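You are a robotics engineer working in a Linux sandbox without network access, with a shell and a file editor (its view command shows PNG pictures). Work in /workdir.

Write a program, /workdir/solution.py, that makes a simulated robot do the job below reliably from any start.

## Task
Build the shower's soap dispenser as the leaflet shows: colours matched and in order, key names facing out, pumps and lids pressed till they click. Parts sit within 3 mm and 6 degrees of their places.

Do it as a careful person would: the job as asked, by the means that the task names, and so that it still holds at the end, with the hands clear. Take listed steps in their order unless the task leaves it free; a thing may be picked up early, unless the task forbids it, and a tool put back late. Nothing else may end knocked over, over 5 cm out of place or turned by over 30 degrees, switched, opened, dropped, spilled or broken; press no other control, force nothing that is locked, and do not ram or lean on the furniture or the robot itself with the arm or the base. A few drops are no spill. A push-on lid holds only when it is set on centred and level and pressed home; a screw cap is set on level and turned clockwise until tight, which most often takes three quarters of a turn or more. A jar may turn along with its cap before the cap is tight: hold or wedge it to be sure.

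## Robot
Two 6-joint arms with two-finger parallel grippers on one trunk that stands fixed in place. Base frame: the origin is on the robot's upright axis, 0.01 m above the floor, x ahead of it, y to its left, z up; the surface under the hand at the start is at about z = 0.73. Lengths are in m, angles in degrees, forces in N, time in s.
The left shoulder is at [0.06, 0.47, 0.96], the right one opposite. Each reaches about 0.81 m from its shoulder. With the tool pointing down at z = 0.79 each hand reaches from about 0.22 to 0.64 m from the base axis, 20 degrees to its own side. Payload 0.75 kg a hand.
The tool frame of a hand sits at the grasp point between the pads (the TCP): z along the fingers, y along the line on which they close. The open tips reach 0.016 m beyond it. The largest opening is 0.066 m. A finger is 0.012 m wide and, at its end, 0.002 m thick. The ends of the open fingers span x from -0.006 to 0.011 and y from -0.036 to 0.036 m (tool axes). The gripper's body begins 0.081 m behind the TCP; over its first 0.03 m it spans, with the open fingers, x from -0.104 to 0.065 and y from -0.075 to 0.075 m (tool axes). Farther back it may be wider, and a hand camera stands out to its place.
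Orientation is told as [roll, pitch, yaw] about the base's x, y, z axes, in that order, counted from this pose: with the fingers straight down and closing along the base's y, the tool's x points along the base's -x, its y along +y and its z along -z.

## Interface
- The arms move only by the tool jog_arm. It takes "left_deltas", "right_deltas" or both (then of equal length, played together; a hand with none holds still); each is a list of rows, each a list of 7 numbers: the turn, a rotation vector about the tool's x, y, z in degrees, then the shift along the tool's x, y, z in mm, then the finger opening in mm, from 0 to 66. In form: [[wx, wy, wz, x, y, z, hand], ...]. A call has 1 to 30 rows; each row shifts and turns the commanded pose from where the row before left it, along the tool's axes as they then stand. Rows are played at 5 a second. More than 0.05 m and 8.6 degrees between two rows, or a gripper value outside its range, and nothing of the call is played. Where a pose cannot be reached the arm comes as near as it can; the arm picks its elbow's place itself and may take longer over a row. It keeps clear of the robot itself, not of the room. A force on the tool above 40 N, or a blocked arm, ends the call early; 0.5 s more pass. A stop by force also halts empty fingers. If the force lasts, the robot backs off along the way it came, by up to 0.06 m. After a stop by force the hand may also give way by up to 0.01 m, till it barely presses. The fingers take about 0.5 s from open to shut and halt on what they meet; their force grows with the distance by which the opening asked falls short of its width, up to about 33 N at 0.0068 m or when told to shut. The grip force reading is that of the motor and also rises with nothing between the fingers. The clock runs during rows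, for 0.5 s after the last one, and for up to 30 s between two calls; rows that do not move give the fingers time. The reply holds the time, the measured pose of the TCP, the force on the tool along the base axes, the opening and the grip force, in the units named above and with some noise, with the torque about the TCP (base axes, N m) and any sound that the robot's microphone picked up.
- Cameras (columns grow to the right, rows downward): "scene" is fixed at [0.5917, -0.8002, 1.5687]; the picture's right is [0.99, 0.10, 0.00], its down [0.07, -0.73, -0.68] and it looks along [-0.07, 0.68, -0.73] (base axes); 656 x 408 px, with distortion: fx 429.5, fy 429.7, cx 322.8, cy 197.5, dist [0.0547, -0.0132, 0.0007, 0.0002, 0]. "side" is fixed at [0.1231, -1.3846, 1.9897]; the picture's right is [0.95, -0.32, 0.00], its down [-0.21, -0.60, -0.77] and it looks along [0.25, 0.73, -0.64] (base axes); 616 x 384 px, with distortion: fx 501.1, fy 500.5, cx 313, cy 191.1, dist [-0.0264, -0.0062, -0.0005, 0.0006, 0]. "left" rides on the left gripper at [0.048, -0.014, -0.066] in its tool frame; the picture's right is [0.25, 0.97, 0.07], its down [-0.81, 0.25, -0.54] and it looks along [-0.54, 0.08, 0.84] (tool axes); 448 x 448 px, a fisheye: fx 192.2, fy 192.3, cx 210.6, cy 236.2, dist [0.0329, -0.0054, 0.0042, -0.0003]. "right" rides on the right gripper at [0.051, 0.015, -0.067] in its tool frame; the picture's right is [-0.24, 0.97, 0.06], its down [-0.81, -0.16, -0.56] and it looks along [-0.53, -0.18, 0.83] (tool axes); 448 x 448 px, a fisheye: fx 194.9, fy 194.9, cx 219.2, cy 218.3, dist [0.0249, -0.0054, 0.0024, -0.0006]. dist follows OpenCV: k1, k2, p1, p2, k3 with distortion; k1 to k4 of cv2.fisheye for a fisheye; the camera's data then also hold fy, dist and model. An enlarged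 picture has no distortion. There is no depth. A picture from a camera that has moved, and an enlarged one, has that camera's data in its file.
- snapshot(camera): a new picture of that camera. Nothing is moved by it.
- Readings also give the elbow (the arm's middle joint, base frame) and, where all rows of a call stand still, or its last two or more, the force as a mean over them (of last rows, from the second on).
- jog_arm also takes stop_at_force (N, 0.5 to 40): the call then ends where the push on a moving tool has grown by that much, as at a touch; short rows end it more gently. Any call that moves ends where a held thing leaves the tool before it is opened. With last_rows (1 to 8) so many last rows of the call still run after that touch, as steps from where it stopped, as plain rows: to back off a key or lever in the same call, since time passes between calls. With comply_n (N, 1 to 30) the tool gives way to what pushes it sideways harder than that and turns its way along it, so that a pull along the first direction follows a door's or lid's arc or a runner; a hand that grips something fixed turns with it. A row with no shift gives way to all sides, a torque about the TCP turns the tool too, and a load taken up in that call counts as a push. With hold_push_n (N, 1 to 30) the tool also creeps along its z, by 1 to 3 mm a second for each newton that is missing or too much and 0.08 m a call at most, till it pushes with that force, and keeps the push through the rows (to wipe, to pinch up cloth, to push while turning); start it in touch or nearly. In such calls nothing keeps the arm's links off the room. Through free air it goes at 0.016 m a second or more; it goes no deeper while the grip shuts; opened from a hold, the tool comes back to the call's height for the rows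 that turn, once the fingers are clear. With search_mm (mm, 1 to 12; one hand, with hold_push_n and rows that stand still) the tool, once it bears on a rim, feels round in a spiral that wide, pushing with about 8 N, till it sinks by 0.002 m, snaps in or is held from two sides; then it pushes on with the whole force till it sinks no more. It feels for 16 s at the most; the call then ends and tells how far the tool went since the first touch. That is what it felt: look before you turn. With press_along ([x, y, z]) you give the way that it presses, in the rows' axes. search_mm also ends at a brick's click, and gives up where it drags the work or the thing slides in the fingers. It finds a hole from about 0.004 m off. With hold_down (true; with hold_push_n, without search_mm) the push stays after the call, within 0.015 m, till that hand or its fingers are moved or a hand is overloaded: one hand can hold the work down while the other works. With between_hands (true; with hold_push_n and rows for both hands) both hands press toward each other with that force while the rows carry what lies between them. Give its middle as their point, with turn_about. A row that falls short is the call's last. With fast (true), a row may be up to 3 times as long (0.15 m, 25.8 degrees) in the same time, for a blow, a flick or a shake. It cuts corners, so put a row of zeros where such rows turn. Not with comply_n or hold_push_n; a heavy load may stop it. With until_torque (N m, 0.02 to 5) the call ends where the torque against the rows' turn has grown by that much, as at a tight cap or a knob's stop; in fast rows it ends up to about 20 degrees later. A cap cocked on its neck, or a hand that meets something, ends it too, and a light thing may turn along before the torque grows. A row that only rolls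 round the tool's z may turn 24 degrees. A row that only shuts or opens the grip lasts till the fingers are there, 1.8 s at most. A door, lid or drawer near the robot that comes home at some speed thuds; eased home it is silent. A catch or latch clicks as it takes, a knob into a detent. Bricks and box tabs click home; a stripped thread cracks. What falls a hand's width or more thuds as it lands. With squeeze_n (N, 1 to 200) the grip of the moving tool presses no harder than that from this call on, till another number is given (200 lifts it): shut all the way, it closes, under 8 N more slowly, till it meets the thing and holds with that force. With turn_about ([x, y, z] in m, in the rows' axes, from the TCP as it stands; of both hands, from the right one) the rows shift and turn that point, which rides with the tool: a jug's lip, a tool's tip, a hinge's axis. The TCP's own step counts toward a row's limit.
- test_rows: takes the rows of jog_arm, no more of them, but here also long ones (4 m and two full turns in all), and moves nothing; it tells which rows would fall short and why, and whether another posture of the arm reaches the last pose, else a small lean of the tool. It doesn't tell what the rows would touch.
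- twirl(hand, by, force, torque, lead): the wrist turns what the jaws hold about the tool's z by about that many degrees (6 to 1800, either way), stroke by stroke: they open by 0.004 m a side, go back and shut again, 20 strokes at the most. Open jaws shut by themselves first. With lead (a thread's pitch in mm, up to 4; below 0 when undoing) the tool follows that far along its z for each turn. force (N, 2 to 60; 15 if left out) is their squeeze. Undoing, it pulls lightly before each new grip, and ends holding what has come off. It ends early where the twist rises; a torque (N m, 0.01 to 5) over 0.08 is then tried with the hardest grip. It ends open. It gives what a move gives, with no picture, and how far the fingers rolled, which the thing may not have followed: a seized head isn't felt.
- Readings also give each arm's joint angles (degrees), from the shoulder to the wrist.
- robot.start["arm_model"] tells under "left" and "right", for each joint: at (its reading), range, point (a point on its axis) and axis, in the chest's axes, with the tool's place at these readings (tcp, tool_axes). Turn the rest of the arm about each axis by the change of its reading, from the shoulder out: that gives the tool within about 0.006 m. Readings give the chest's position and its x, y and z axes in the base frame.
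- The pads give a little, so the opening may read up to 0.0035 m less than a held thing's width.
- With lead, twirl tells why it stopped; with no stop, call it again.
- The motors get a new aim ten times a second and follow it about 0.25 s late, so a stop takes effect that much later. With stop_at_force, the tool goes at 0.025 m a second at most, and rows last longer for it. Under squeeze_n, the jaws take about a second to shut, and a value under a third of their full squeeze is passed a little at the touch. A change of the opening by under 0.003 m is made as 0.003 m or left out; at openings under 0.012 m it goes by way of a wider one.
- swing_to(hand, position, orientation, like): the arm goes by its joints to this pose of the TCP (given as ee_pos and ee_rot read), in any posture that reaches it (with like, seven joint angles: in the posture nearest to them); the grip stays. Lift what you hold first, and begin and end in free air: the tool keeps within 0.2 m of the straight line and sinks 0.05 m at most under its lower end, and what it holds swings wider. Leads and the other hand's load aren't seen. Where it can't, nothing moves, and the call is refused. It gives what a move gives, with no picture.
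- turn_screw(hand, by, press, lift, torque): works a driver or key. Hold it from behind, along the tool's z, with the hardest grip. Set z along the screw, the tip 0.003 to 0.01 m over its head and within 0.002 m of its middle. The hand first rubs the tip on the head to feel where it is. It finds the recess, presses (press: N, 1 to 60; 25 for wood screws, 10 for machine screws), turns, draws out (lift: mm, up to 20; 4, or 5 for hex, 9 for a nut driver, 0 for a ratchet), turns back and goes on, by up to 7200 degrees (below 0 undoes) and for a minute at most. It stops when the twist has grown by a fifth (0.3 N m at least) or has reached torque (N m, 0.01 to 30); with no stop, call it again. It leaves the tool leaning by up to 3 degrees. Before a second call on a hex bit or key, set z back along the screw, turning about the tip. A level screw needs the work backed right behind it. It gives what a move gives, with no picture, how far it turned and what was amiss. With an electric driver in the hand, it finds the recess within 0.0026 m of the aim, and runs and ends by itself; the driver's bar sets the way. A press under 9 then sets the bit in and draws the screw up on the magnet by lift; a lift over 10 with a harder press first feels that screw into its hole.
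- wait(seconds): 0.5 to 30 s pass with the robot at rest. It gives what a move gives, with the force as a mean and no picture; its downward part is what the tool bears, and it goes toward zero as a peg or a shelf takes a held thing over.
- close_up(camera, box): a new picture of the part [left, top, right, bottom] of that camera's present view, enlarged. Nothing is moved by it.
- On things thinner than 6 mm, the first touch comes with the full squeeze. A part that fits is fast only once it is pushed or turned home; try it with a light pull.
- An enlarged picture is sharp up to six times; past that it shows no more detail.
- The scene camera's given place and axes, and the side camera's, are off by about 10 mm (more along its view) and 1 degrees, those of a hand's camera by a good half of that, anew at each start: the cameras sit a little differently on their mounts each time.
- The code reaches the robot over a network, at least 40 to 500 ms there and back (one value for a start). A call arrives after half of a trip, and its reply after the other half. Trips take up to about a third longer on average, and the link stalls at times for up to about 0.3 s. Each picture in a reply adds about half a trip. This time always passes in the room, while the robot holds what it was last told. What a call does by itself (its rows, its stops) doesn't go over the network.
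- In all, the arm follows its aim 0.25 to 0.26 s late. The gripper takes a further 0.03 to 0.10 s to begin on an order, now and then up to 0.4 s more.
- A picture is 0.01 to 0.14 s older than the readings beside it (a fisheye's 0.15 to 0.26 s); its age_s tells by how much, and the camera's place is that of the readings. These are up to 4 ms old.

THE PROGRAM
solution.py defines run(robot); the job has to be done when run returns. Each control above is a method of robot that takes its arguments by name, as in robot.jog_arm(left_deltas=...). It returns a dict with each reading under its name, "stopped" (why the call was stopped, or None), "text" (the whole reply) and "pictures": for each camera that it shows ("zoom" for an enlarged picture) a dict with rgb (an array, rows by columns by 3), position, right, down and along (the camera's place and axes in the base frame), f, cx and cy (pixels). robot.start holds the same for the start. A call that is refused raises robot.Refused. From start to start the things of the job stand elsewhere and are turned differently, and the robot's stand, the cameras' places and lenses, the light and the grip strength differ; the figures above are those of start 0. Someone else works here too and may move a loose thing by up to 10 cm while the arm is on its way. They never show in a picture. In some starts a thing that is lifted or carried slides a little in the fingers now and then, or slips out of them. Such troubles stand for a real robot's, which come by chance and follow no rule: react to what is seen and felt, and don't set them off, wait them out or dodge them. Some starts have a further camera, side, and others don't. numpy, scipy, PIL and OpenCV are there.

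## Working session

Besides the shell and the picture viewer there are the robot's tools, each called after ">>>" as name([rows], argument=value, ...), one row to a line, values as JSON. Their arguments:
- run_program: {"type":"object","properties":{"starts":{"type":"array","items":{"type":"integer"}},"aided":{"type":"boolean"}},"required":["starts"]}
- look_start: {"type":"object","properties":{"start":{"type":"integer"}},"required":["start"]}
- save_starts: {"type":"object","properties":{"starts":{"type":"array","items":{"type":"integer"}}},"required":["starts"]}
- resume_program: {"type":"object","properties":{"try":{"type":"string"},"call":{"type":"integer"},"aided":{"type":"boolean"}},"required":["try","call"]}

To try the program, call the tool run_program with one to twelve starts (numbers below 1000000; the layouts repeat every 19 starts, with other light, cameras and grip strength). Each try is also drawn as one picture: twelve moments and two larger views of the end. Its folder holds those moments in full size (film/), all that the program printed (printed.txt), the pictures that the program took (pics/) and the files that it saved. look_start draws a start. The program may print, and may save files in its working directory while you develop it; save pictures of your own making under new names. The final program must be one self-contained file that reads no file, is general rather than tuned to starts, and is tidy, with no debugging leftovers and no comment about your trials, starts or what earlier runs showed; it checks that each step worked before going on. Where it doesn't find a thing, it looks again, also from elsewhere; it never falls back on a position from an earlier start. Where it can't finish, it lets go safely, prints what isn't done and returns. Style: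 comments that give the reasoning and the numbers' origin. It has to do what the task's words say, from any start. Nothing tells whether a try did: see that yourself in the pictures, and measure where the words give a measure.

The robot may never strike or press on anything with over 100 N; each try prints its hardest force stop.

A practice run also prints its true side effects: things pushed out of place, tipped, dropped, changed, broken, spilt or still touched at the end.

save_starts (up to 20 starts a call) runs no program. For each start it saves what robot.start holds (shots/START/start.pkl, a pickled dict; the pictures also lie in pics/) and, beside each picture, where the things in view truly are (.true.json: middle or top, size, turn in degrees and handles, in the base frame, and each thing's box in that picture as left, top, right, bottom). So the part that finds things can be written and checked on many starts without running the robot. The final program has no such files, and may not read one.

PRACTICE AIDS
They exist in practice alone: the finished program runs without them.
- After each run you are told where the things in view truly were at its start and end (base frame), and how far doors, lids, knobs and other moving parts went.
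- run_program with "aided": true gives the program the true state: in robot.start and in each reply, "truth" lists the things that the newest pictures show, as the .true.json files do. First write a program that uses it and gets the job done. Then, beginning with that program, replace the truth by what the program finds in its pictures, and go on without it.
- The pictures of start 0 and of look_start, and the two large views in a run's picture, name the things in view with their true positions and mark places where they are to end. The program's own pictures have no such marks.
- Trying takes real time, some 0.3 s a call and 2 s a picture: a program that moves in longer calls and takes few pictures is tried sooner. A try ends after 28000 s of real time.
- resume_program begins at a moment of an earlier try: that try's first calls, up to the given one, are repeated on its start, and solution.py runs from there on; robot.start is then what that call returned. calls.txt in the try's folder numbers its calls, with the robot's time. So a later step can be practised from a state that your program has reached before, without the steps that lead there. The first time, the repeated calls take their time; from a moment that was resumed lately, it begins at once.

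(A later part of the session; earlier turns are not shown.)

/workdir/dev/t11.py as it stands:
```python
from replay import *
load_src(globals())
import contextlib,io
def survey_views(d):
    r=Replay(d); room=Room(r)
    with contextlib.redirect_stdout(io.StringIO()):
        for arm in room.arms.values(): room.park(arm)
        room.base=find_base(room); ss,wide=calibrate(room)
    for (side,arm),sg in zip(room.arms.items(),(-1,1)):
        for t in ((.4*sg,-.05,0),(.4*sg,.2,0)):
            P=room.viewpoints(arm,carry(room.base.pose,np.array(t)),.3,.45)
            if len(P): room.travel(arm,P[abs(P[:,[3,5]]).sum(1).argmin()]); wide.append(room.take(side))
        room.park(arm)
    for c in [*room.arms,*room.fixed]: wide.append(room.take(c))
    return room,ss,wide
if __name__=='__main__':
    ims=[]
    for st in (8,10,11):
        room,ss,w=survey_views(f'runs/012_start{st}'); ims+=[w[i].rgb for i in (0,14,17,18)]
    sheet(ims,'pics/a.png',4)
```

```bash
cd /workdir && cat src/g_room.py src/h_calib.py
```

```text
# ---------------------------------------------------------------- what is where

class Room:
    """The robot's knowledge of its surroundings, with the means to look at them and to move among them."""

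    def __init__(self, robot):
        self.robot, self.random = robot, np.random.default_rng(0)
        self.arms = {side: Arm(robot, side) for side in ("left", "right")}
        self.fixed = {name: Unknown(View(picture).pose, 1, 12)
                      for name, picture in robot.start["pictures"].items() if name not in self.arms}
        self.base, self.leaflet, self.parts = None, None, []
        self.table, self.scale, self.shapes, self.casts = 0.74, 1.0, {}, {}
        self.platform = Thing(Shape().box((-300, -650, 790), (185, 650, 836)), np.eye(4))
        # Till the table is surveyed, the arms keep above the dispenser's posts and short of the leaflet.
        self.fences = [Thing(Shape().box((200, -900, 700), (900, 900, 960)).box((740, -900, 700), (900, 900, 1050)),
                             np.eye(4))]

    @property
    def things(self):
        return [thing for thing in (self.base, self.leaflet, self.platform, *self.parts) if thing]

    def lacking(self, colour):
        """The kinds of this colour that have not been found, once for each piece."""
        kinds = [kind for kind in KINDS if colour in kind.colours]
        kinds = [kind for kind in kinds for _ in range(1 if kind.name == "bar" else 3 // len(kind.colours))]
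        for part in self.parts:
            if part.colour == colour:
                kinds.remove(part.kind)
        return kinds

    def other(self, arm):
        return next(other for other in self.arms.values() if other is not arm)

    # -------- looking

    def lens(self, camera, picture=None):
        """The camera's view as it stands now; without a new picture it only serves to tell what would show."""
        balls = np.vstack([arm.balls(arm.joints, arm.width, camera=side != camera) for side, arm in self.arms.items()])
        if camera in self.arms:
            chain = self.arms[camera].chain + [self.arms[camera].mount]
        else:
            chain = [self.fixed[camera], Unknown(np.eye(4), 0.03, 0.1)]
        return View(picture or self.robot.start["pictures"][camera], camera, chain, balls + [0, 0, 0, 1.5 * MM])

    def take(self, camera, points=None):
        """A new picture, enlarged round those of the points that lie in it."""
        box = points is not None and self.lens(camera).box_round(points)
        if box:
            return self.lens(camera, self.robot.close_up(camera=camera, box=box)["pictures"]["zoom"])
        return self.lens(camera, self.robot.snapshot(camera=camera)["pictures"][camera])

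    def sightings(self, views, things):
        sightings = [Sighting(view, thing, self.things) for view in views for thing in things]
        return [sighting for sighting in sightings if len(sighting.points) > 5]

    # -------- moving

    def clearance(self, balls, ignore=(), most=0.04):
        """The gap between each set of balls and the table or the nearest thing, up to `most`."""
        centres, radii = balls[..., :3].reshape(-1, 3), balls[..., 3].ravel()
        gaps = np.minimum(centres[:, 2] - self.table - radii, most)
        for thing in self.things + self.fences:
            if not thing.holder and thing not in ignore:
                corners = thing.corners(most)
                near = np.flatnonzero(centres[:, 2] - radii < corners[:, 2].max())
                for axis in (1, 0):
                    outside = abs(centres[near, axis] - corners[:, axis].mean()) - np.ptp(corners[:, axis]) / 2
                    near = near[outside < radii[near]]
                distances = thing.shape.distance(carry(inverse(thing.pose), centres[near]))
                gaps[near] = np.minimum(gaps[near], distances - radii[near])
        return gaps.reshape(balls.shape[:-1]).min(-1, initial=most)

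    def gaps(self, arm, joints):
        """The clearance of an arm as it is now, with what it holds, in each of these postures."""
        balls = arm.balls(joints, max(arm.width, arm.opening), arm.load)
        other = self.other(arm)
        mine, theirs = balls[:, ::3], other.balls(other.joints, WIDEST)[::3]
        apart = cdist(mine[..., :3].reshape(-1, 3), theirs[:, :3]).reshape(len(joints), -1).min(1)
        return np.minimum(self.clearance(balls), apart - 0.1)

    def leg(self, arm, start, end, needed):
        """Rows from one posture straight to another, shorter where the room is tight; None if it is blocked."""
        sweeps = norm(np.diff(arm.balls(np.linspace(start, end, 5), arm.width, arm.load)[..., :3], axis=0))
        length = sweeps.max(1).sum()
        for spacing in (40 * MM, 8 * MM):
            postures = np.linspace(start, end, int(length / spacing) + 3)
            gaps = self.gaps(arm, postures)
            if (gaps < needed(postures)).any():
                return None
        # The joints lag unequally, which bends the way by up to half a row's length.
        change = abs(end - start)
        rows = np.maximum(length / gaps.clip(6 * MM, 35 * MM), change.sum() / (7 * DEG)) / (len(postures) - 1)
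        rows = np.r_[0, np.cumsum(np.maximum(rows[1:], rows[:-1]))]
        shares = np.interp(np.linspace(0, rows[-1], int(rows[-1]) + 2)[1:], rows, np.linspace(0, 1, len(rows)))
        return start + shares[:, None] * (end - start)

    def route(self, arm, goal, room):
        """Rows to a posture that keep `room` from all things, but for the way out of and into tight ends."""
        ends = np.array([arm.joints, goal])
        end_gaps, end_places = self.gaps(arm, ends), arm.tool_at(ends)[:, :3, 3]

        def needed(postures):
            away = cdist(arm.tool_at(postures)[:, :3, 3], end_places)
            return np.minimum(room, (end_gaps - 1.5 * MM + away * room / 0.15).min(1))

        # Stopovers: postures between the ends, drawn up and back and jumbled, and straight above the ends.
        between = ends[0] + self.random.uniform(-0.3, 1.3, (160, 1)).clip(0, 1) * (ends[1] - ends[0])
        jumble = self.random.normal([0, -22, 5, 0, 0, 0], [12, 15, 20, 20, 20, 20], (160, 6)) * DEG
        above = arm.solve(rise([[0.02], [0.04], [0.08], [0.12], [0.18]]) @ arm.tool_at(ends)).reshape(-1, 6)
        stops = np.vstack([above, between + jumble * self.random.uniform(0.1, 1.5, (160, 1))])
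        stops = np.vstack([ends, stops[(joint_margin(stops) > 0) & (self.gaps(arm, stops) > needed(stops))]])
        levers = stops * [0.5, 0.5, 0.4, 0.15, 0.2, 0.1]       # about how far each joint swings the hand
        lengths, legs = cdist(levers, levers) + 0.02, {}
        while len(legs) < 400:
            before = dijkstra(lengths, indices=1, return_predecessors=True)[1]
            if before[0] < 0:
                break
            here, rows = 0, []
            while here != 1:
                pair = here, before[here]
                if pair not in legs:
                    legs[pair] = self.leg(arm, *stops[list(pair)], needed)
                if legs[pair] is None:
                    lengths[pair] = lengths[pair[::-1]] = np.inf
                    break
                here = pair[1]
                rows.extend(legs[pair])
            else:
                return rows
        return None

    def travel(self, arm, goal):
        """Go round all known things to a posture."""
        if not arm.aim_known:
            arm.fix_aim()
        for room in (25 * MM, 15 * MM, 8 * MM):
            rows = self.route(arm, goal, room)
            if rows:
                arm.trim = np.zeros(6)
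                arm.forget_drift()
                return arm.follow(rows)
        raise Trouble(f"no free way for the {arm.side} arm")

    def park(self, arm):
        """Draw the arm up out of the other's way, to where its camera overlooks the table."""
        inward = -np.sign(arm.shoulder[1, 3])
        goal = np.array([25 * inward, 5, 72, 0, 90, 0]) * DEG
        if abs(arm.joints - goal).max() > 8 * DEG:
            self.travel(arm, goal)

    def viewpoints(self, arm, target, nearest, farthest):
        """Free postures in which the arm's camera sees the target past the fingers."""
        count = 4000
        slant = spin(EZ, self.random.uniform(0, 2 * np.pi, count)) @ spin(EY, self.random.uniform(115, 180, count) * DEG)
        roll = spin(EZ, self.random.uniform(0, 2 * np.pi, count))
        back = rise(-self.random.uniform(nearest, farthest, count))
        # The fingers hide the picture's lower half, so the target goes 25 degrees above its centre.
        postures = arm.solve(shift(target) @ slant @ roll @ back @ spin(EX, -25 * DEG) @ inverse(arm.mount.pose))
        postures = postures[(joint_margin(postures) > 8) & (abs(postures[:, [3, 5]]).max(1) < 110 * DEG)][:300]
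        return postures[self.gaps(arm, postures) > 0.03] if len(postures) else postures


# ---------------------------------------------------------------- calibration on the dispenser's base

def lock_on(room, view, degrees):
    """Turn a view whose direction is off by up to so many degrees until the base fits it; returns how well."""
    base, step = room.base, 4 * MM
    ray = base.middle - view.eye
    across = unit(np.cross(ray, view.pose[:3, 1]))
    offsets = lattice(norm(ray) * degrees * DEG + 15 * MM, step, across, np.cross(unit(ray), across))
    poses = [shift(base.middle + depth * unit(ray)) @ spin(unit(ray), roll * DEG) @ shift(-base.middle) @ base.pose
             for roll in np.arange(-degrees, degrees + 1, 2) for depth in np.array([-2, 0, 2]) * degrees * MM]
    seen = sweep([view], base.shape, poses, offsets, step)[0][1]
    loose = Unknown(inverse(view.pose) @ base.pose @ inverse(seen) @ view.pose, degrees, 4 * degrees)
    view.chain = view.chain + [loose]
    sightings = room.sightings([view], [base])
    fit(sightings, [loose], (6, 4, 2.5, 0))
    view.chain[-1] = Unknown(np.eye(4), 0.02, 0.1)
    view.chain[-1].move(np.r_[difference(np.eye(4), loose.pose), 0])
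    return quality(sightings)


def find_base(room):
    """Look for the base with each camera in turn. It faces the robot, give or take 40 degrees."""
    shape = base_shape()
    spots = lattice(0.5, 0.1) + [0.5, 0, room.table]
    for camera in [*room.fixed, *room.arms]:
        view = room.take(camera)
        shown = spots[(abs(spots[:, 0] - 0.5) < 0.25) & view.shows(spots + DECK * MM * EZ)]
        poses = (shift(shown)[:, None] @ spin(EZ, np.arange(-130, -49, 5) * DEG)).reshape(-1, 4, 4)
        for _, pose in sweep([view], shape, poses, lattice(0.072, 6 * MM), 6 * MM)[:3]:
            base = Thing(shape, pose)
            close = room.take(camera, base.hull(0.07))
            poses = pose @ spin(EZ, np.arange(-6, 7, 1.5) * DEG)
            base.believe(sweep([close], shape, poses, lattice(0.09, 3 * MM), 3 * MM)[0][1], 4, 20, 0.03)
            sighting = Sighting(close, base)
            fit([sighting], [base.place], (6, 4, 2.5, 0))
            print("base", camera, round(quality([sighting]), 2), round(sighting.share, 2), base.pose[:3, 3].round(3))  #DEV
            if quality([sighting]) > 0.6 and sighting.share > 0.6:
                upright = shift(base.pose[:3, 3]) @ spin(EZ, np.arctan2(base.pose[1, 0], base.pose[0, 0]))
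                base.believe(upright, (0, 0, 5), 30, 0.03, about=upright)
                return base
    return None


def calibrate(room):
    """Find the errors of both arms and all cameras, and the base's pose and scale, from views of the base."""
    base, sightings, wide = room.base, [], []
    # No loose part stands higher than a tank, and the leaflet stands behind the base.
    unseen = Shape().box((-900, -260, 0), (900, 500, 110)).box((-900, 200, 0), (900, 500, 300))
    room.fences = [Thing(unseen.box((-160, -40, 0), (160, 40, 225)), base.pose)]

    def add(camera, degrees):
        view = room.take(camera, base.hull(0.006 * degrees))
        match = lock_on(room, view, degrees)
        if match < 0.65: print("lock", camera, round(match, 2), (view.chain[-1].offset[:6] / np.repeat([DEG, MM], 3)).round(1))  #DEV
        if match < 0.55:
            return False
        sightings.extend(room.sightings([view], [base]))
        fit(sightings, unknowns(sightings), (3, 0))
        return True

    room.fixed = {camera: pose for camera, pose in room.fixed.items() if add(camera, 4)}
    for side, arm in room.arms.items():
        postures, visited, good = room.viewpoints(arm, carry(base.pose, 0.06 * EZ), 0.26, 0.5), [], 0
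        while good < 7:
            if len(visited) > 12 or not len(postures):
                raise Trouble(f"the {side} hand's camera does not make out the base")
            # Begin with the most ordinary posture, then go on to the one least like those so far.
            novelty = cdist(postures, visited).min(1) if good else -cdist(postures, postures).mean(1)
            visited.append(postures[novelty.argmax()])
            postures = np.delete(postures, novelty.argmax(), axis=0)
            room.travel(arm, visited[-1])
            good += add(side, 8 if good < 3 else 4)
            wide.append(room.take(side))
        room.park(arm)
    room.scale = 1 + base.place.offset[6]
    room.base = Thing(base.shape.scaled(room.scale), base.pose / [room.scale, room.scale, room.scale, 1])
    room.shapes = {name: shape.scaled(room.scale) for name, shape in part_shapes().items()}
    room.table = room.base.pose[2, 3]
    return wide


def unknowns(sightings):
    return [link for s in sightings for link in s.chain + s.view.chain if isinstance(link, Unknown)]
```

```bash
cd /workdir && cat src/i_find.py dev/x2.py dev/wrap.py dev/replay.py dev/mk.sh
```

```text
# ---------------------------------------------------------------- finding the leaflet and the parts
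# A tint is (log red / green, log blue / green), which hardly changes with brightness or shade.
TINTS = {"grey": (-0.03, 0.05), "green": (-0.68, -0.65), "orange": (0.72, -0.95), "purple": (0.5, 0.85),
         "blue": (-0.75, 0.7)}


def tints(view, points):
    """The picture's tints at these points of the room."""
    columns, rows = np.round(view.pixels(points)).astype(int).clip(0, view.size - 1).T
    levels = np.log(view.rgb[rows, columns] + 6.0)
    return levels[:, [0, 2]] - levels[:, [1]]


def colours(room, view, points):
    """The name of the colour at each point; "table" where there is none of the parts' colours."""
    cast, table = room.casts[view.camera]
    return np.array([*TINTS, "table"])[cdist(tints(view, points), [*(cast + list(TINTS.values())), table]).argmin(1)]


def learn_casts(room, views):
    """Each camera's tint of the white deck and of the table."""
    deck = carry(room.base.pose, np.array(list(itertools.product(range(-105, 106, 10), (-22, 20), [DECK + 4]))) * MM)
    table = carry(room.base.pose, lattice(0.18, 0.02) * [2.5, 1, 0])
    for camera in {view.camera for view in views}:
        seen = [np.vstack([tints(view, points[view.shows(points, room.things)]) for view in views
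                           if view.camera == camera]) for points in (deck, table)]
        room.casts[camera] = [np.median(values, axis=0) if len(values) else np.zeros(2) for values in seen]


def close_ups(room, thing, margin, count=2, without=None):
    """Enlarged pictures of a thing from the cameras that see it best."""
    points, merits = thing.hull(0.0)[::18], {}
    for camera in [*room.arms, *room.fixed]:
        lens = room.lens(camera)
        share = lens.shows(points, [other for other in room.things if other is not thing]).mean()
        if share > 0.25 and camera != without:
            merits[camera] = share ** 2 * np.sqrt(lens.focal[0] / norm(lens.eye - thing.middle))
    return [room.take(camera, thing.hull(margin)) for camera in sorted(merits, key=merits.get, reverse=True)[:count]]


def best_views(room, views, point, count):
    """The views that show a point of the table largest."""
    views = [view for view in views if view.shows(point[None], room.things)[0]]
    return sorted(views, key=lambda view: norm(view.eye - point) / view.focal[0])[:count]


def read_leaflet(room, views):
    """Find the leaflet, which leans behind the base; returns the colours of its view from above, left to right."""
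    shape, lean = leaflet_shape(), spin(EX, -30 * DEG)
    spots = room.base.pose @ shift([(x, 0.27, 0) for x in np.arange(-0.4, 0.41, 0.1)])
    near = best_views(room, views, carry(room.base.pose, np.array([0.1, 0.3, 0.1])), 8)
    poses = (spots[:, None] @ spin(EZ, np.arange(-16, 17, 4) * DEG) @ lean).reshape(-1, 4, 4)
    leaflet = Thing(shape, sweep(near, shape, poses, lattice(0.08, 8 * MM), 8 * MM, room.things)[0][1])
    leaflet.believe(leaflet.pose, 4, 15, 0.04)
    close = close_ups(room, leaflet, 0.02)
    sightings = room.sightings(views + close, [leaflet])
    fit(sightings, [leaflet.place], (6, 4, 2.5, 0))
    order = []
    for x in (49, 99, 149):     # the three keys in that panel, mm from the card's middle and lower edge
        points = carry(leaflet.pose, lattice(4 * MM, 2 * MM, EX, EZ) + [x * MM, 0, 24 * MM])
        seen = np.concatenate([colours(room, view, points[view.shows(points, room.things)]) for view in views + close])
        order.append(max(SOAPS, key=list(seen).count))
    print("leaflet", round(quality(sightings), 2), order, (inverse(room.base.pose) @ leaflet.pose)[:3, 3].round(3), leaflet.place.offset.round(3))  #DEV
    if quality(sightings) < 0.5 or len(set(order)) < 3:
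        return None
    room.leaflet = leaflet
    return order


def refine(room, part, views, free=()):
    """Fit a part that lies on a level surface to these views; returns how well it fits."""
    part.believe(part.pose, (0.5, 0.5, 0 if part.kind.round and abs(part.pose[2, 2]) > 0.99 else 8), (4, 4, 1))
    sightings = room.sightings(views, [part])
    fit(sightings, [part.place, *free])
    return quality(sightings)


def name_side(room, key, views):
    """Above zero if the key's name and white stripes are on its -y face, below zero if on the other."""
    verdict = 0.0
    for view, side in itertools.product(views, (-1, 1)):
        face = np.array(list(itertools.product(range(-12, 13, 3), [side * 10], np.arange(14, 32, 0.5))))
        points = carry(key.pose, face * MM * room.scale)
        shown = view.shows(points, [thing for thing in room.things if thing is not key])
        facing = side * key.pose[:3, 1] @ unit(view.eye - key.middle)
        if facing > 0.2 and shown.mean() > 0.7:
            strength = norm(tints(view, points[shown]) - room.casts[view.camera][0])
            pale = (strength < 0.5 * np.percentile(strength, 80)).mean()
            print("   pale", key, view.camera, side, round(facing, 2), round(pale, 2))  #DEV
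            verdict += -side * facing * np.clip(pale / 0.06 - 1, -1, 1)
    return verdict


class TableMap:
    """The colours that views show 13 mm over the table (the height of the flattest part), on a grid."""
    STEP = 4 * MM

    def __init__(self, room):
        self.room, self.views, self.names, self.weights = room, [], [], []
        # The base is bolted to the middle of a table that is 1.3 m wide, 0.21 m from its front edge.
        grid = np.stack(np.meshgrid(np.arange(-0.64, 0.64, self.STEP), np.arange(-0.2, 0.47, self.STEP), [0.0]), -1)
        grid[(abs(grid[..., 0]) < 0.13) & (abs(grid[..., 1] + 0.012) < 0.04), 2] = DECK * MM * room.scale
        self.size, self.floor = grid.shape[:2], carry(room.base.pose, grid.reshape(-1, 3))
        self.cells, self.tree = self.floor + 13 * MM * EZ, KDTree(self.floor[:, :2])

    def add(self, view):
        rays = view.eye - self.cells
        self.views.append(view)
        self.names.append(colours(self.room, view, self.cells))
        # Near and steep views smear a tall thing least.
        self.weights.append(view.shows(self.cells, self.room.things) * view.focal[0] * rays[:, 2] ** 2 / norm(rays) ** 3)

    def explain(self, thing):
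        """Discount what a known thing covers."""
        local = inverse(thing.pose)
        near = np.array(self.tree.query_ball_point(thing.middle[:2], 0.25))
        for view, weights in zip(self.views, self.weights):
            weights[near] *= ~thing.shape.hides(carry(local, view.eye), carry(local, self.cells[near]), 4 * MM)

    def votes(self, colour):
        """For each cell, the share of the views that show this colour there."""
        return sum(w * (names == colour) for w, names in zip(self.weights, self.names)) / (sum(self.weights) + 30)

    def guesses(self, kind, tumbles, votes, cell, views):
        """The best few poses of a kind of part that would cover this cell and lie on voted cells all along."""
        shape = self.room.shapes[kind.name]
        radius = Thing(shape, np.eye(4)).radius
        near = np.array(self.tree.query_ball_point(self.floor[cell, :2], radius + 0.01))
        near = near[votes[near] > 0.15]
        poses = resting_poses(kind, shape, tumbles, min(15, 6 * MM / radius / DEG))
        cores = carry(poses, fill(*shape.bounds)[:, :3])[:, None, :, :2] + self.floor[near, None, :2]
        support = votes[self.tree.query(cores)[1]].mean(-1)
        found = []
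        for pose, backed in zip(poses, support > max(0.3, 0.6 * support.max(initial=0))):
            if backed.any():
                places = self.floor[near[backed]]
                middle = places.mean(0)
                found += sweep(views, shape, [shift(middle) @ pose], places - middle, self.STEP, self.room.things)
        return [(score, kind, pose) for score, pose in found]

    def identify(self, colour, votes, cell, tumbled):
        """The part of this colour that lies at a cell, or None."""
        room, kinds = self.room, [kind for kind in KINDS if colour in kind.colours]
        spot = Thing(Shape().cone((45, 0), (45, 60)).rings((45, 5), (45, 60)), shift(self.floor[cell]))
        close = close_ups(room, spot, 0.02)
        views = close + best_views(room, self.views, self.cells[cell], 3)
        best, best_match = None, 0.55
        report = []  #DEV
        for kind in kinds:
            guesses = self.guesses(kind, kind.tumbles if tumbled else kind.tumbles[:1], votes, cell, views)
            for _, _, pose in sorted(guesses, key=lambda guess: -guess[0])[:5]:
                part = Part(kind, colour, room.shapes[kind.name], pose)
                match = refine(room, part, views)
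                report.append((round(float(match), 2), kind.name, int(np.arctan2(part.pose[1, 0], part.pose[0, 0]) / DEG)))  #DEV
                if match > best_match:
                    best, best_match = part, match
        print("identify", colour, round(votes[cell], 2), self.floor[cell].round(3), [v.camera for v in close], sorted(set(report))[::-1][:6])  #DEV
        if best and best.kind.name == "key" and name_side(room, best, close) < 0:
            best.believe(best.pose @ spin(EZ, np.pi))
        return best

    def find_parts(self, tumbled):
        """Add to the room the parts that it lacks and that show in the views."""
        for colour in TINTS:
            tried = np.zeros(len(self.cells), bool)
            for _ in range(len(self.room.lacking(colour)) + 3):
                votes = self.votes(colour)
                blobs = cv2.GaussianBlur(votes.reshape(self.size), (0, 0), 2).ravel() * ~tried
                if blobs.max() < 0.2 or not self.room.lacking(colour):
                    break
                part = self.identify(colour, votes, blobs.argmax(), tumbled)
                if part and part.kind in self.room.lacking(colour):
                    self.room.parts.append(part)
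                    self.explain(part)
                else:
                    tried |= norm(self.cells - self.cells[blobs.argmax()]) < 0.03


def tour(room):
    """Pictures of the table's ends and middle from close above, one after another."""
    for arm, side in zip(room.arms.values(), (-1, 1)):
        for x, y in ((0.2, 0.1), (0.45, 0.15), (0.4, -0.1)):
            target = carry(room.base.pose, np.array([side * x, y, 0]))
            postures = room.viewpoints(arm, target, 0.3, 0.42)
            if len(postures):
                rays = unit((arm.tool_at(postures) @ arm.mount.pose)[:, :3, 3] - target)
                room.travel(arm, postures[(rays[:, 2] - 0.1 * abs(postures[:, [3, 5]]).sum(1)).argmax()])
                yield room.take(arm.side)
        room.park(arm)
def survey(robot):
    room=Room(robot)
    for arm in room.arms.values(): room.park(arm)
    room.base=find_base(room)
    views=calibrate(room)+list(tour(room))
    views+=[room.take(c) for c in [*room.arms,*room.fixed]]
    learn_casts(room,views)
    room.order=read_leaflet(room,views)
    m=TableMap(room)
    for v in views: m.add(v)
    m.find_parts(False)
    return room,m
def run(robot):
    room,m=survey(robot)
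    print('scale',room.scale,'found',len(room.parts))
    for t in robot.start['truth']:
        p=min(room.parts,key=lambda p:norm(p.middle-t['centre'])); print(t['name'],p,((p.middle-t['centre'])/MM).round(0),round((np.arctan2(p.pose[1,0],p.pose[0,0])/DEG-t['yaw']+180)%360-180) if p.kind.name in('key','pump','bar') else '',end='; ')


# ---- dev wrapper
import pickle as _pk, time as _tm, traceback as _tb
np.set_printoptions(suppress=True, linewidth=200)
class _Rec:
    def __init__(s, robot):
        s._r = robot; s.start = robot.start; s.Refused = robot.Refused; s._f = open('log.pkl', 'wb'); s._put('start', {}, robot.start); s.n = 0; s.wall = 0; s.truth = robot.start.get('truth'); s.clock = 0
    def _put(s, name, kw, r):
        if isinstance(r, dict):
            r = dict(r); r['pictures'] = {c: dict(p, rgb=cv2.imencode('.png', np.ascontiguousarray(p['rgb']), [cv2.IMWRITE_PNG_COMPRESSION, 1])[1]) for c, p in r.get('pictures', {}).items()}
        _pk.dump((name, kw, r), s._f); s._f.flush()
    def __getattr__(s, name):
        def call(**kw):
            t = _tm.time(); s.n += 1
            try: r = getattr(s._r, name)(**kw)
            except s.Refused as e:
                s._put(name, kw, str(e)); print('REFUSED', name, e); raise
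            s.wall += _tm.time() - t; s._put(name, kw, r); s.truth = r.get('truth') or s.truth; s.clock = r.get('clock', s.clock)
            return r
        return call
_run = run
def run(robot):
    r = _Rec(robot); t = _tm.time()
    try: _run(r)
    finally: print('calls', r.n, 'wall %.0f in calls %.0f cpu %.0f' % (_tm.time() - t, r.wall, _tm.process_time()))
import builtins as _b
_out = open('out.txt', 'w')
def print(*a, **k):
    _b.print(*a, **k, file=_out, flush=True)
    if a and str(a[0]).startswith(('calls', 'Not done', 'Done', '!')): _b.print(*a, **k)
"""replay a recorded run offline: from replay import *; robot=Replay(dir)"""
import pickle,cv2,numpy as np,glob,os,sys
from util import sheet,save
def records(d):
    f=open(d+'/log.pkl','rb')
    while True:
        try: yield pickle.load(f)
        except (EOFError,pickle.UnpicklingError): return
def thaw(r):
    if isinstance(r,dict): r=dict(r,pictures={c:dict(p,rgb=cv2.imdecode(p['rgb'],1)) for c,p in r['pictures'].items()})
    return r
class End(BaseException): pass
class Replay:
    class Refused(Exception): pass
    def __init__(s,d,stop=None):
        s.it=records(d); s.start=thaw(next(s.it)[2]); s.n=0; s.stop=stop; s.truth=s.start.get('truth'); s.clock=0
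    def __getattr__(s,name):
        if name.startswith('__'): raise AttributeError(name)
        def call(**kw):
            if s.n==s.stop: raise End('stop')
            try: n,k,r=next(s.it)
            except StopIteration: raise End('end of log')
            s.n+=1
            if n!=name or k.get('camera')!=kw.get('camera'): raise End(f'diverged at {s.n}: {name} {kw.get("camera")} vs {n} {k.get("camera")}')
            if isinstance(r,str): raise s.Refused(r)
            s.truth=r.get('truth') or s.truth; s.clock=r.get('clock',s.clock)
            return thaw(r)
        return call
def source(): return ''.join(open(f).read() for f in sorted(glob.glob('/workdir/src/*.py')))
def load_src(g,text=None):
    p='/tmp/src_%d.py'%os.getpid(); text=text or source(); open(p,'w').write(text); exec(compile(text,p,'exec'),g)
def draw(view,ss,up=1):
    im=cv2.resize(view.rgb,None,fx=up,fy=up,interpolation=cv2.INTER_CUBIC)
    for s in ss:
        if s.view is not view: continue
        s.search(4); e,w=s.misfit(0)
        for p,k in zip(s.pixels,w): cv2.circle(im,tuple(int(v) for v in np.round(((p+.5)*up-.5)*16)),14,(0,255,0) if k>.2 else (255,0,0),-1,cv2.LINE_AA,4)
    return im
np.set_printoptions(suppress=True,linewidth=200)
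#!/bin/bash
# mk.sh [extra run file]: dev build
cd /workdir; cat src/*.py $1 dev/wrap.py > solution.py; python3 -m pyflakes solution.py 2>/dev/null | grep -v redefinition; python3 -c "import ast;ast.parse(open('solution.py').read())"
```

View /workdir/start0/pics/000_scene.png

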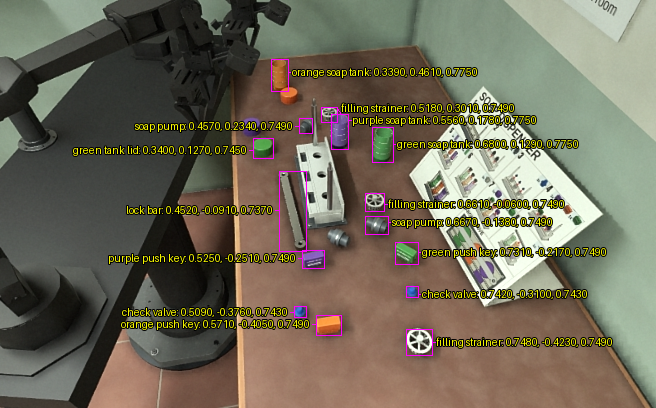

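```bash
cd /workdir && ls runs pics | head -80; cat shots/0/pics/000_scene.true.json | head -c 3500; cat dev/util.py
```

```text
pics:
a.png
all0.png
all1.png
b.png
cal0.png
cal10.png
cal4.png
grip.png
grip2.png
leaf.png
table.png

runs:
002_start0
003_start0
004_start0
005_start10
006_start0
007_start0
008_start0
008_start10
008_start4
009_start0
011_start0
011_start4
012_start0
012_start10
012_start11
012_start8
013_start0
013_start10
013_start11
{"time_s": 0.0, "things": [{"name": "check valve", "centre": [0.509, -0.376, 0.743], "size": [0.023, 0.023, 0.025], "yaw": 137.0, "tilt": 0, "foot_top_z": [0.73, 0.755], "box": [294, 306, 306, 317]}, {"name": "green push key", "centre": [0.731, -0.217, 0.749], "size": [0.047, 0.019, 0.038], "yaw": -32.0, "tilt": 0, "foot_top_z": [0.73, 0.768], "box": [395, 242, 418, 264]}, {"name": "green soap tank", "centre": [0.68, 0.129, 0.775], "size": [0.049, 0.049, 0.09], "yaw": 11.0, "tilt": 0, "foot_top_z": [0.731, 0.82], "box": [372, 127, 393, 162]}, {"name": "filling strainer", "centre": [0.661, -0.06, 0.749], "size": [0.048, 0.048, 0.036], "yaw": -77.0, "tilt": 0, "foot_top_z": [0.73, 0.767], "box": [365, 193, 384, 211]}, {"name": "check valve", "centre": [0.478, 0.133, 0.743], "size": [0.023, 0.023, 0.025], "yaw": 5.0, "tilt": 0, "foot_top_z": [0.73, 0.755]}, {"name": "orange push key", "centre": [0.571, -0.405, 0.749], "size": [0.047, 0.019, 0.038], "yaw": -166.0, "tilt": 0, "foot_top_z": [0.73, 0.768], "box": [316, 315, 341, 335]}, {"name": "orange soap tank", "centre": [0.339, 0.461, 0.775], "size": [0.049, 0.049, 0.09], "yaw": -77.0, "tilt": 0, "foot_top_z": [0.731, 0.82], "box": [271, 59, 288, 91]}, {"name": "filling strainer", "centre": [0.518, 0.301, 0.749], "size": [0.048, 0.048, 0.036], "yaw": 22.0, "tilt": 0, "foot_top_z":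 [0.73, 0.767], "box": [321, 107, 337, 122]}, {"name": "check valve", "centre": [0.742, -0.31, 0.743], "size": [0.023, 0.023, 0.025], "yaw": 40.0, "tilt": 0, "foot_top_z": [0.73, 0.755], "box": [406, 286, 418, 297]}, {"name": "purple push key", "centre": [0.525, -0.251, 0.749], "size": [0.047, 0.019, 0.038], "yaw": 19.0, "tilt": 0, "foot_top_z": [0.73, 0.768], "box": [302, 250, 324, 268]}, {"name": "purple soap tank", "centre": [0.556, 0.178, 0.775], "size": [0.049, 0.049, 0.09], "yaw": 2.0, "tilt": 0, "foot_top_z": [0.731, 0.82], "box": [331, 114, 348, 149]}, {"name": "filling strainer", "centre": [0.748, -0.423, 0.749], "size": [0.048, 0.048, 0.036], "yaw": -36.0, "tilt": 0, "foot_top_z": [0.73, 0.767], "box": [406, 329, 432, 355]}, {"name": "lock bar", "centre": [0.452, -0.091, 0.737], "size": [0.264, 0.026, 0.013], "yaw": -72.0, "tilt": 0, "foot_top_z": [0.73, 0.744], "box": [279, 171, 306, 251]}, {"name": "soap pump", "centre": [0.457, 0.234, 0.749], "size": [0.038, 0.038, 0.049], "yaw": -122.0, "tilt": 90, "foot_top_z": [0.73, 0.768], "box": [299, 118, 312, 133]}, {"name": "green tank lid", "centre": [0.34, 0.127, 0.745], "size": [0.055, 0.055, 0.029], "yaw": -88.0, "tilt": 0, "foot_top_z": [0.731, 0.759], "box": [253, 138, 273, 158]}, {"name": "soap pump", "centre": [0.667, -0.138, 0.749], "size": [0.038, 0.038, 0.049], "yaw": 157.0, "tilt": 90, "foot_top_z": [0.73, 0.768], "box": [365, 216, 388, 234]}]}import json, numpy as np, cv2, glob
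def load(p):
    p=p.replace('.png','').replace('.json','')
    d=json.load(open(p+'.json')); 
    for k in ('position','right','down','along','dist'):
        if k in d: d[k]=np.array(d[k],float)
    d['rgb']=cv2.imread(p+'.png')[:,:,::-1].copy()
    return d
def mosaic(ps,f=2600):
    xs=[];ys=[]
    for p in ps:
        h,w=p['rgb'].shape[:2]
        xs+=[(0-p['cx'])/p['f'],(w-p['cx'])/p['f']]; ys+=[(0-p['cy'])/p['f'],(h-p['cy'])/p['f']]
    cx=-min(xs)*f; cy=-min(ys)*f; W=int((max(xs)-min(xs))*f); H=int((max(ys)-min(ys))*f)
    out=np.zeros((H,W,3),np.uint8)
    for p in ps:
        s=f/p['f']; M=np.array([[s,0,cx-s*p['cx']],[0,s,cy-s*p['cy']]])
        cv2.warpAffine(p['rgb'],M,(W,H),dst=out,borderMode=cv2.BORDER_TRANSPARENT,flags=cv2.INTER_CUBIC)
    d=dict(ps[0]); d.update(rgb=out,f=f,cx=cx,cy=cy); return d
def save(n,rgb): cv2.imwrite(n,rgb[:,:,::-1] if rgb.ndim==3 else rgb)
import pickle
def sheet(ims,name,cols=4,labels=None,size=None):
    out=[]
    H=max(i.shape[0] for i in ims) if size is None else size[1]; W=max(i.shape[1] for i in ims) if size is None else size[0]
    for k,i in enumerate(ims):
        if i.ndim==2: i=np.dstack([i]*3)
        s=min(H/i.shape[0],W/i.shape[1])
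        if size is not None and abs(s-1)>1e-3: i=cv2.resize(i,(int(i.shape[1]*s),int(i.shape[0]*s)),interpolation=cv2.INTER_AREA if s<1 else cv2.INTER_CUBIC)
        o=np.zeros((H,W,3),np.uint8); o[:i.shape[0],:i.shape[1]]=i
        if labels: cv2.putText(o,str(labels[k]),(4,14),0,.5,(255,255,0),1)
        out.append(o)
    while len(out)%cols: out.append(out[0]*0)
    save(name,np.vstack([np.hstack(out[i:i+cols]) for i in range(0,len(out),cols)]))
def pic(e): return list(e['pics'].values())[0]
```

View /workdir/pics/leaf.png

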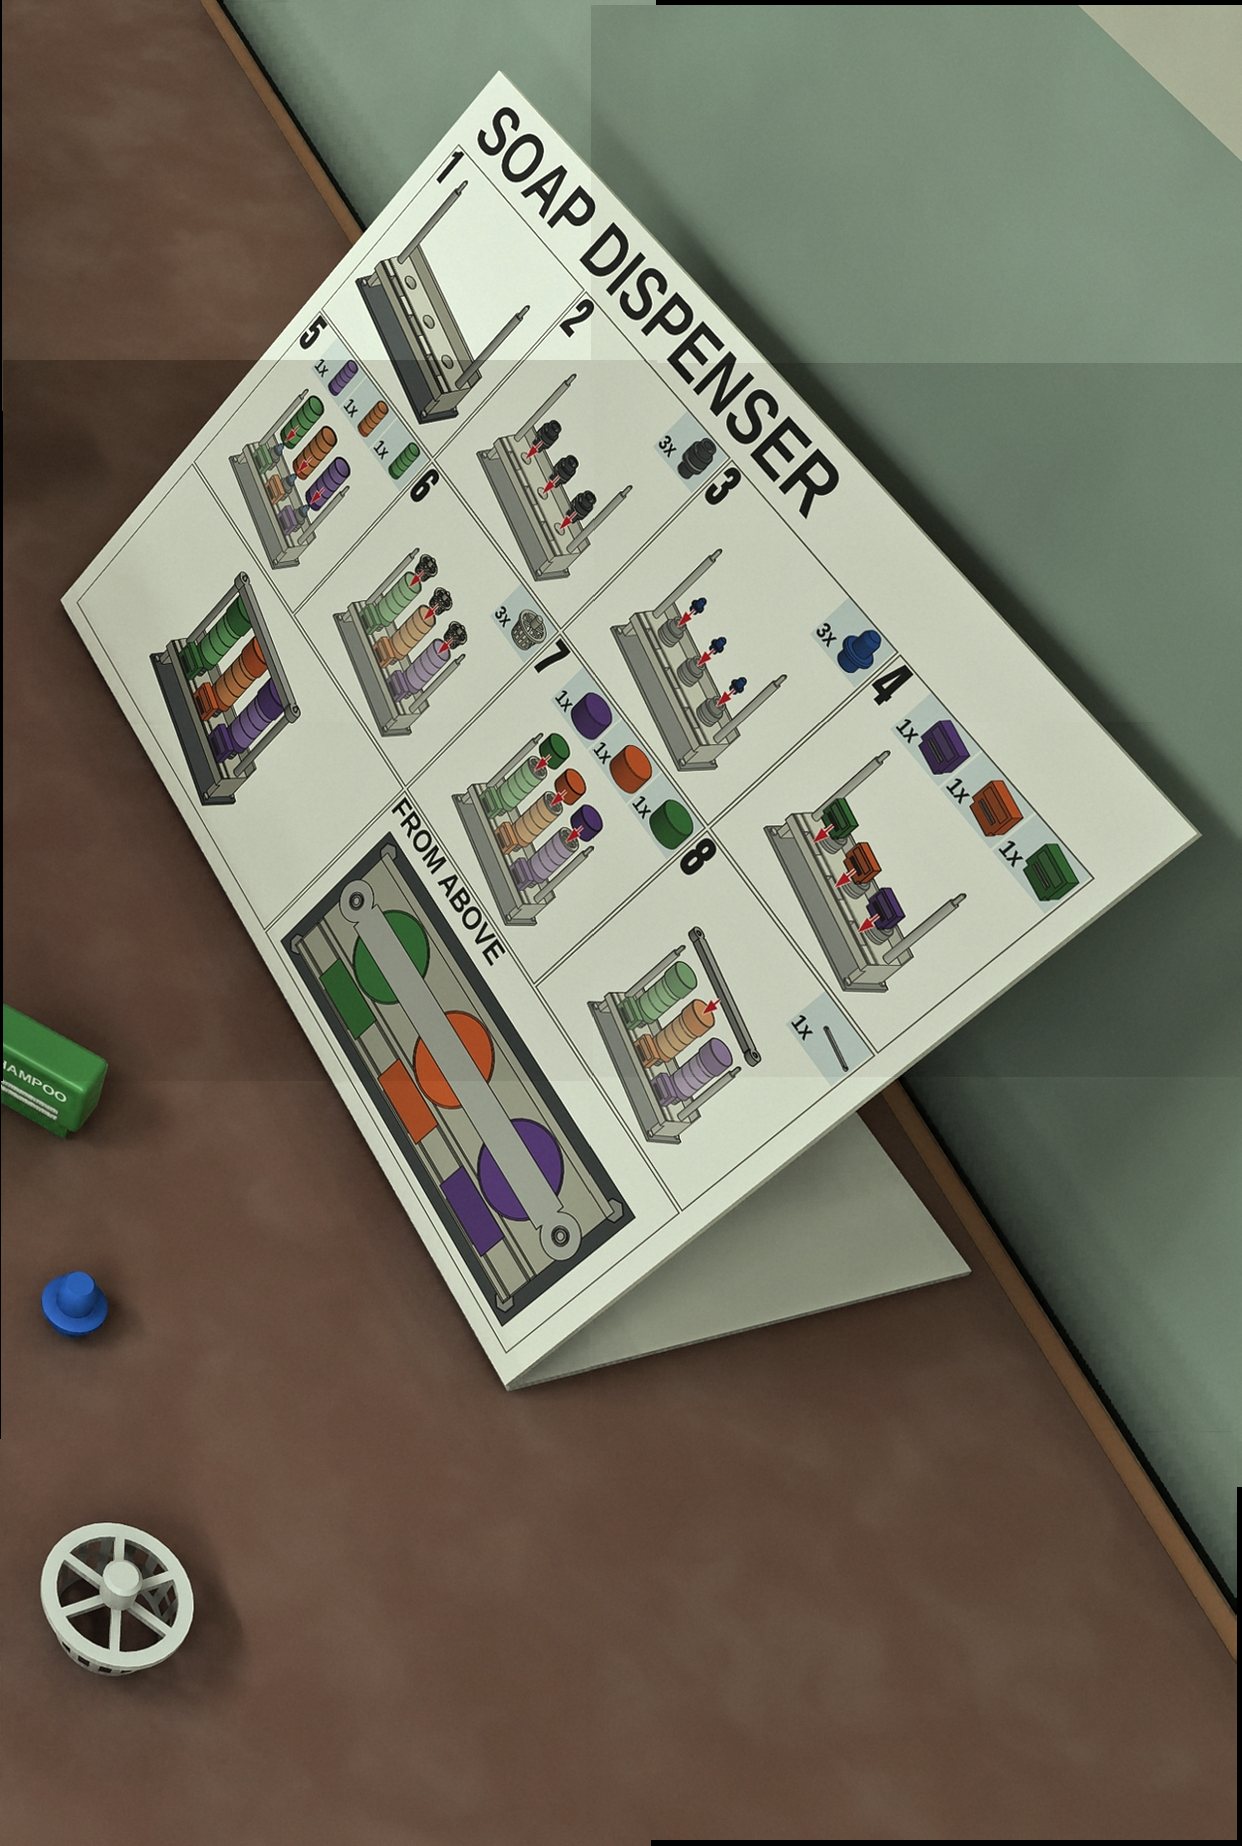

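View /workdir/pics/grip2.png

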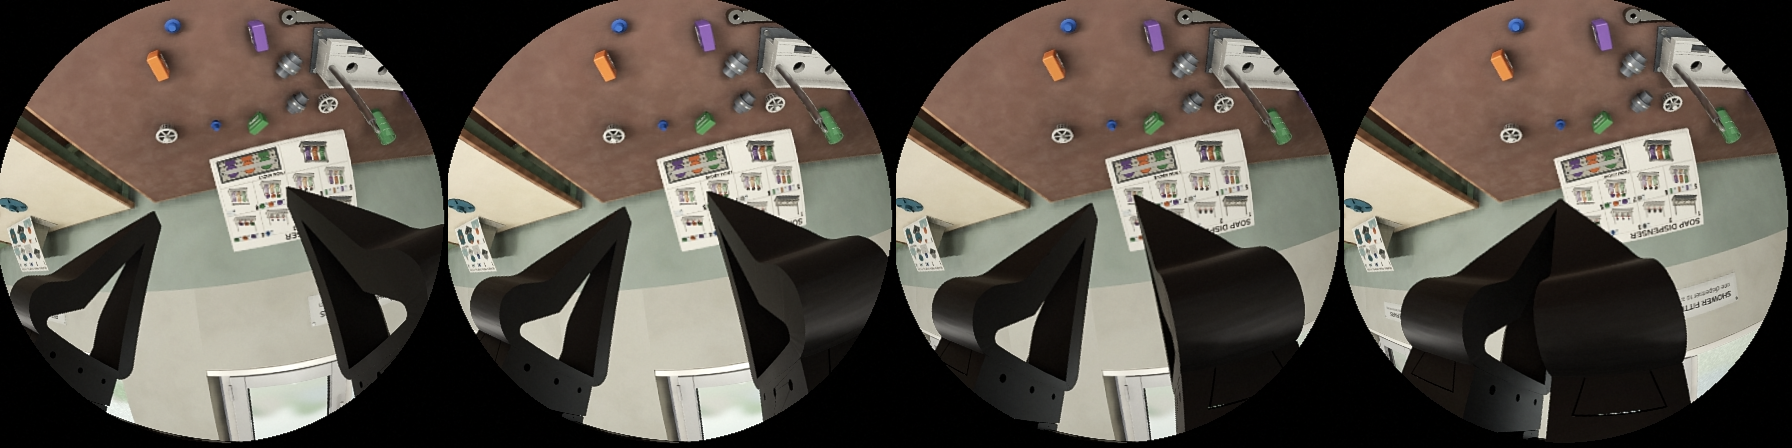

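```bash
cd /workdir && cat runs/013_start0/out.txt | cut -c1-220 | head -70; cat dev/v2.py dev/t12.py
```

```text
base scene 0.87 1.0 [0.507 0.011 0.74 ]
leaflet 0.61 ['green', 'orange', 'purple'] [0.198 0.258 0.002] [ 0.003 -0.005  0.011  0.002 -0.001  0.001 -0.01 ]
identify grey 0.99 [ 0.51  -0.053  0.781] ['side', 'left'] [(0.83, 'bar', 108), (0.82, 'bar', -71), (0.3, 'bar', 103), (0.29, 'bar', -76), (0.28, 'pump', -71), (0.28, 'pump', -166)]
identify grey 0.99 [ 0.51  -0.053  0.781] ['side', 'left'] [(0.31, 'bar', 103), (0.31, 'bar', -76), (0.29, 'pump', -166), (0.28, 'bar', -78), (0.27, 'pump', -71), (0.27, 'bar', -75)]
identify grey 0.99 [0.491 0.025 0.781] ['scene', 'left'] [(0.27, 'bar', -79), (0.26, 'bar', 100), (0.24, 'pump', -72), (0.23, 'pump', 9), (0.23, 'bar', 101), (0.22, 'bar', 103)]
identify grey 0.99 [ 0.518 -0.084  0.781] ['right', 'left'] [(0.34, 'bar', 103), (0.33, 'bar', 103), (0.3, 'bar', -78), (0.27, 'bar', -76), (0.25, 'pump', 114), (0.25, 'pump', 109)]
identify grey 0.99 [ 0.498 -0.006  0.781] ['left', 'scene'] [(0.3, 'bar', -79), (0.28, 'bar', -74), (0.23, 'pump', -68), (0.23, 'pump', -72), (0.22, 'pump', 8), (0.21, 'pump', 14)]
identify grey 0.99 [0.522 0.033 0.781] ['scene', 'left'] [(0.24, 'bar', 99), (0.24, 'bar', -73), (0.24, 'bar', -79), (0.23, 'bar', -77), (0.21, 'bar', 105), (0.19, 'pump', -55)]
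identify grey 0.99 [0.475 0.071 0.781] ['scene', 'right'] [(0.31, 'bar', -73), (0.29, 'bar', 108), (0.27, 'pump', 10), (0.27, 'bar', 106), (0.25, 'strainer', 0), (0.24, 'pump', 12)]
identify grey 0.99 [ 0.54  -0.041  0.781] ['scene', 'left'] [(0.3, 'bar', 102), (0.29, 'bar', 101), (0.28, 'bar', 104), (0.28, 'bar', -77), (0.25, 'pump', -74), (0.24, 'bar', -76)]
identify grey 0.99 [ 0.552 -0.087  0.781] ['scene', 'side'] [(0.29, 'bar', 103), (0.29, 'bar', 99), (0.27, 'bar', -77), (0.24, 'bar', -76), (0.22, 'pump', 95), (0.21, 'strainer', 0)]
identify grey 0.99 [ 0.53  -0.114  0.781] ['scene', 'side'] [(0.33, 'bar', -78), (0.31, 'bar', 101), (0.3, 'bar', 103), (0.26, 'pump', 91), (0.26, 'bar', -76), (0.25, 'pump', -72)]
identify green 0.99 [0.338 0.123 0.733] ['left', 'scene'] [(0.85, 'lid', 0), (0.23, 'key', 52), (0.23, 'key', 39), (0.22, 'key', -126), (0.18, 'tank', 0), (0.17, 'key', 1)]
identify green 0.87 [0.688 0.124 0.733] ['scene', 'left'] [(0.77, 'tank', 0), (0.35, 'key', 157), (0.32, 'key', 158), (0.32, 'key', -21), (0.31, 'lid', 0), (0.31, 'key', -28)]
identify green 0.85 [ 0.741 -0.213  0.733] ['scene', 'right'] [(0.75, 'key', 147), (0.75, 'key', 146), (0.75, 'key', -32), (0.29, 'lid', 0), (0.15, 'tank', 0)]
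   pale green key scene -1 0.56 0.48
   pale green key right -1 0.51 0.52
identify orange 0.75 [0.389 0.395 0.733] ['left', 'scene'] [(0.75, 'lid', 0), (0.23, 'tank', 0), (0.2, 'key', -98), (0.19, 'key', 60), (0.18, 'key', 175), (0.18, 'key', 67)]
identify orange 0.59 [0.348 0.476 0.733] ['left', 'scene'] [(0.76, 'tank', 0), (0.46, 'lid', 0), (0.41, 'key', 8), (0.38, 'key', -171), (0.35, 'key', 4), (0.34, 'key', 11)]
identify orange 0.69 [ 0.571 -0.408  0.733] ['scene', 'right'] [(0.79, 'key', 14), (0.79, 'key', -165), (0.78, 'key', 14), (0.78, 'key', -165), (0.19, 'lid', 0), (0.12, 'tank', 0)]
   pale orange key scene -1 0.45 0.0
   pale orange key right 1 0.27 0.4
calls 124 wall 341 in calls 210 cpu 116
from util import *
import sys
log=pickle.load(open(sys.argv[1],'rb'))
idx=[int(v) for v in sys.argv[4:]]
sheet([pic(log[i])['rgb'] for i in idx],sys.argv[2],cols=int(sys.argv[3]),labels=[(i,log[i]['tag']) for i in idx])
from t11 import *
class R: pass
M=[]
for d in glob.glob('shots/*/start.pkl'):
    r=R(); r.start=pickle.load(open(d,'rb'))
    for s in ('left','right'):
        m=Arm(r,s).mount.pose; M.append(np.r_[abs(m[:3,3])*1000,np.arccos(m[2,2])/DEG,np.arctan2(*carry(inverse(m),np.zeros(3))[1:])/DEG,r.start['pictures'][s]['f']])
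print(np.percentile(M,[0,10,50,90,100],axis=0).round(0))
out=[]
for st in (0,8,10,11):
    room,ss,w=survey_views(f'runs/012_start{st}')
    g=np.stack(np.meshgrid(np.arange(-.7,.7,.004),np.arange(.4,-.28,-.004),[.013]),-1)[:,:,0]; P=carry(room.base.pose,g.reshape(-1,3)); C=[]
    for v in w:
        sh=v.shows(P,room.things); px=np.round(v.pixels(P[sh])).astype(int); c=np.full((len(P),3),np.nan); c[sh]=v.rgb[px[:,1],px[:,0]]; C.append(c)
    out.append(cv2.resize(np.nan_to_num(np.nanmedian(C,0)).reshape(g.shape).astype(np.uint8),None,fx=2.5,fy=2.5))
sheet(out,'pics/a.png',2)
```

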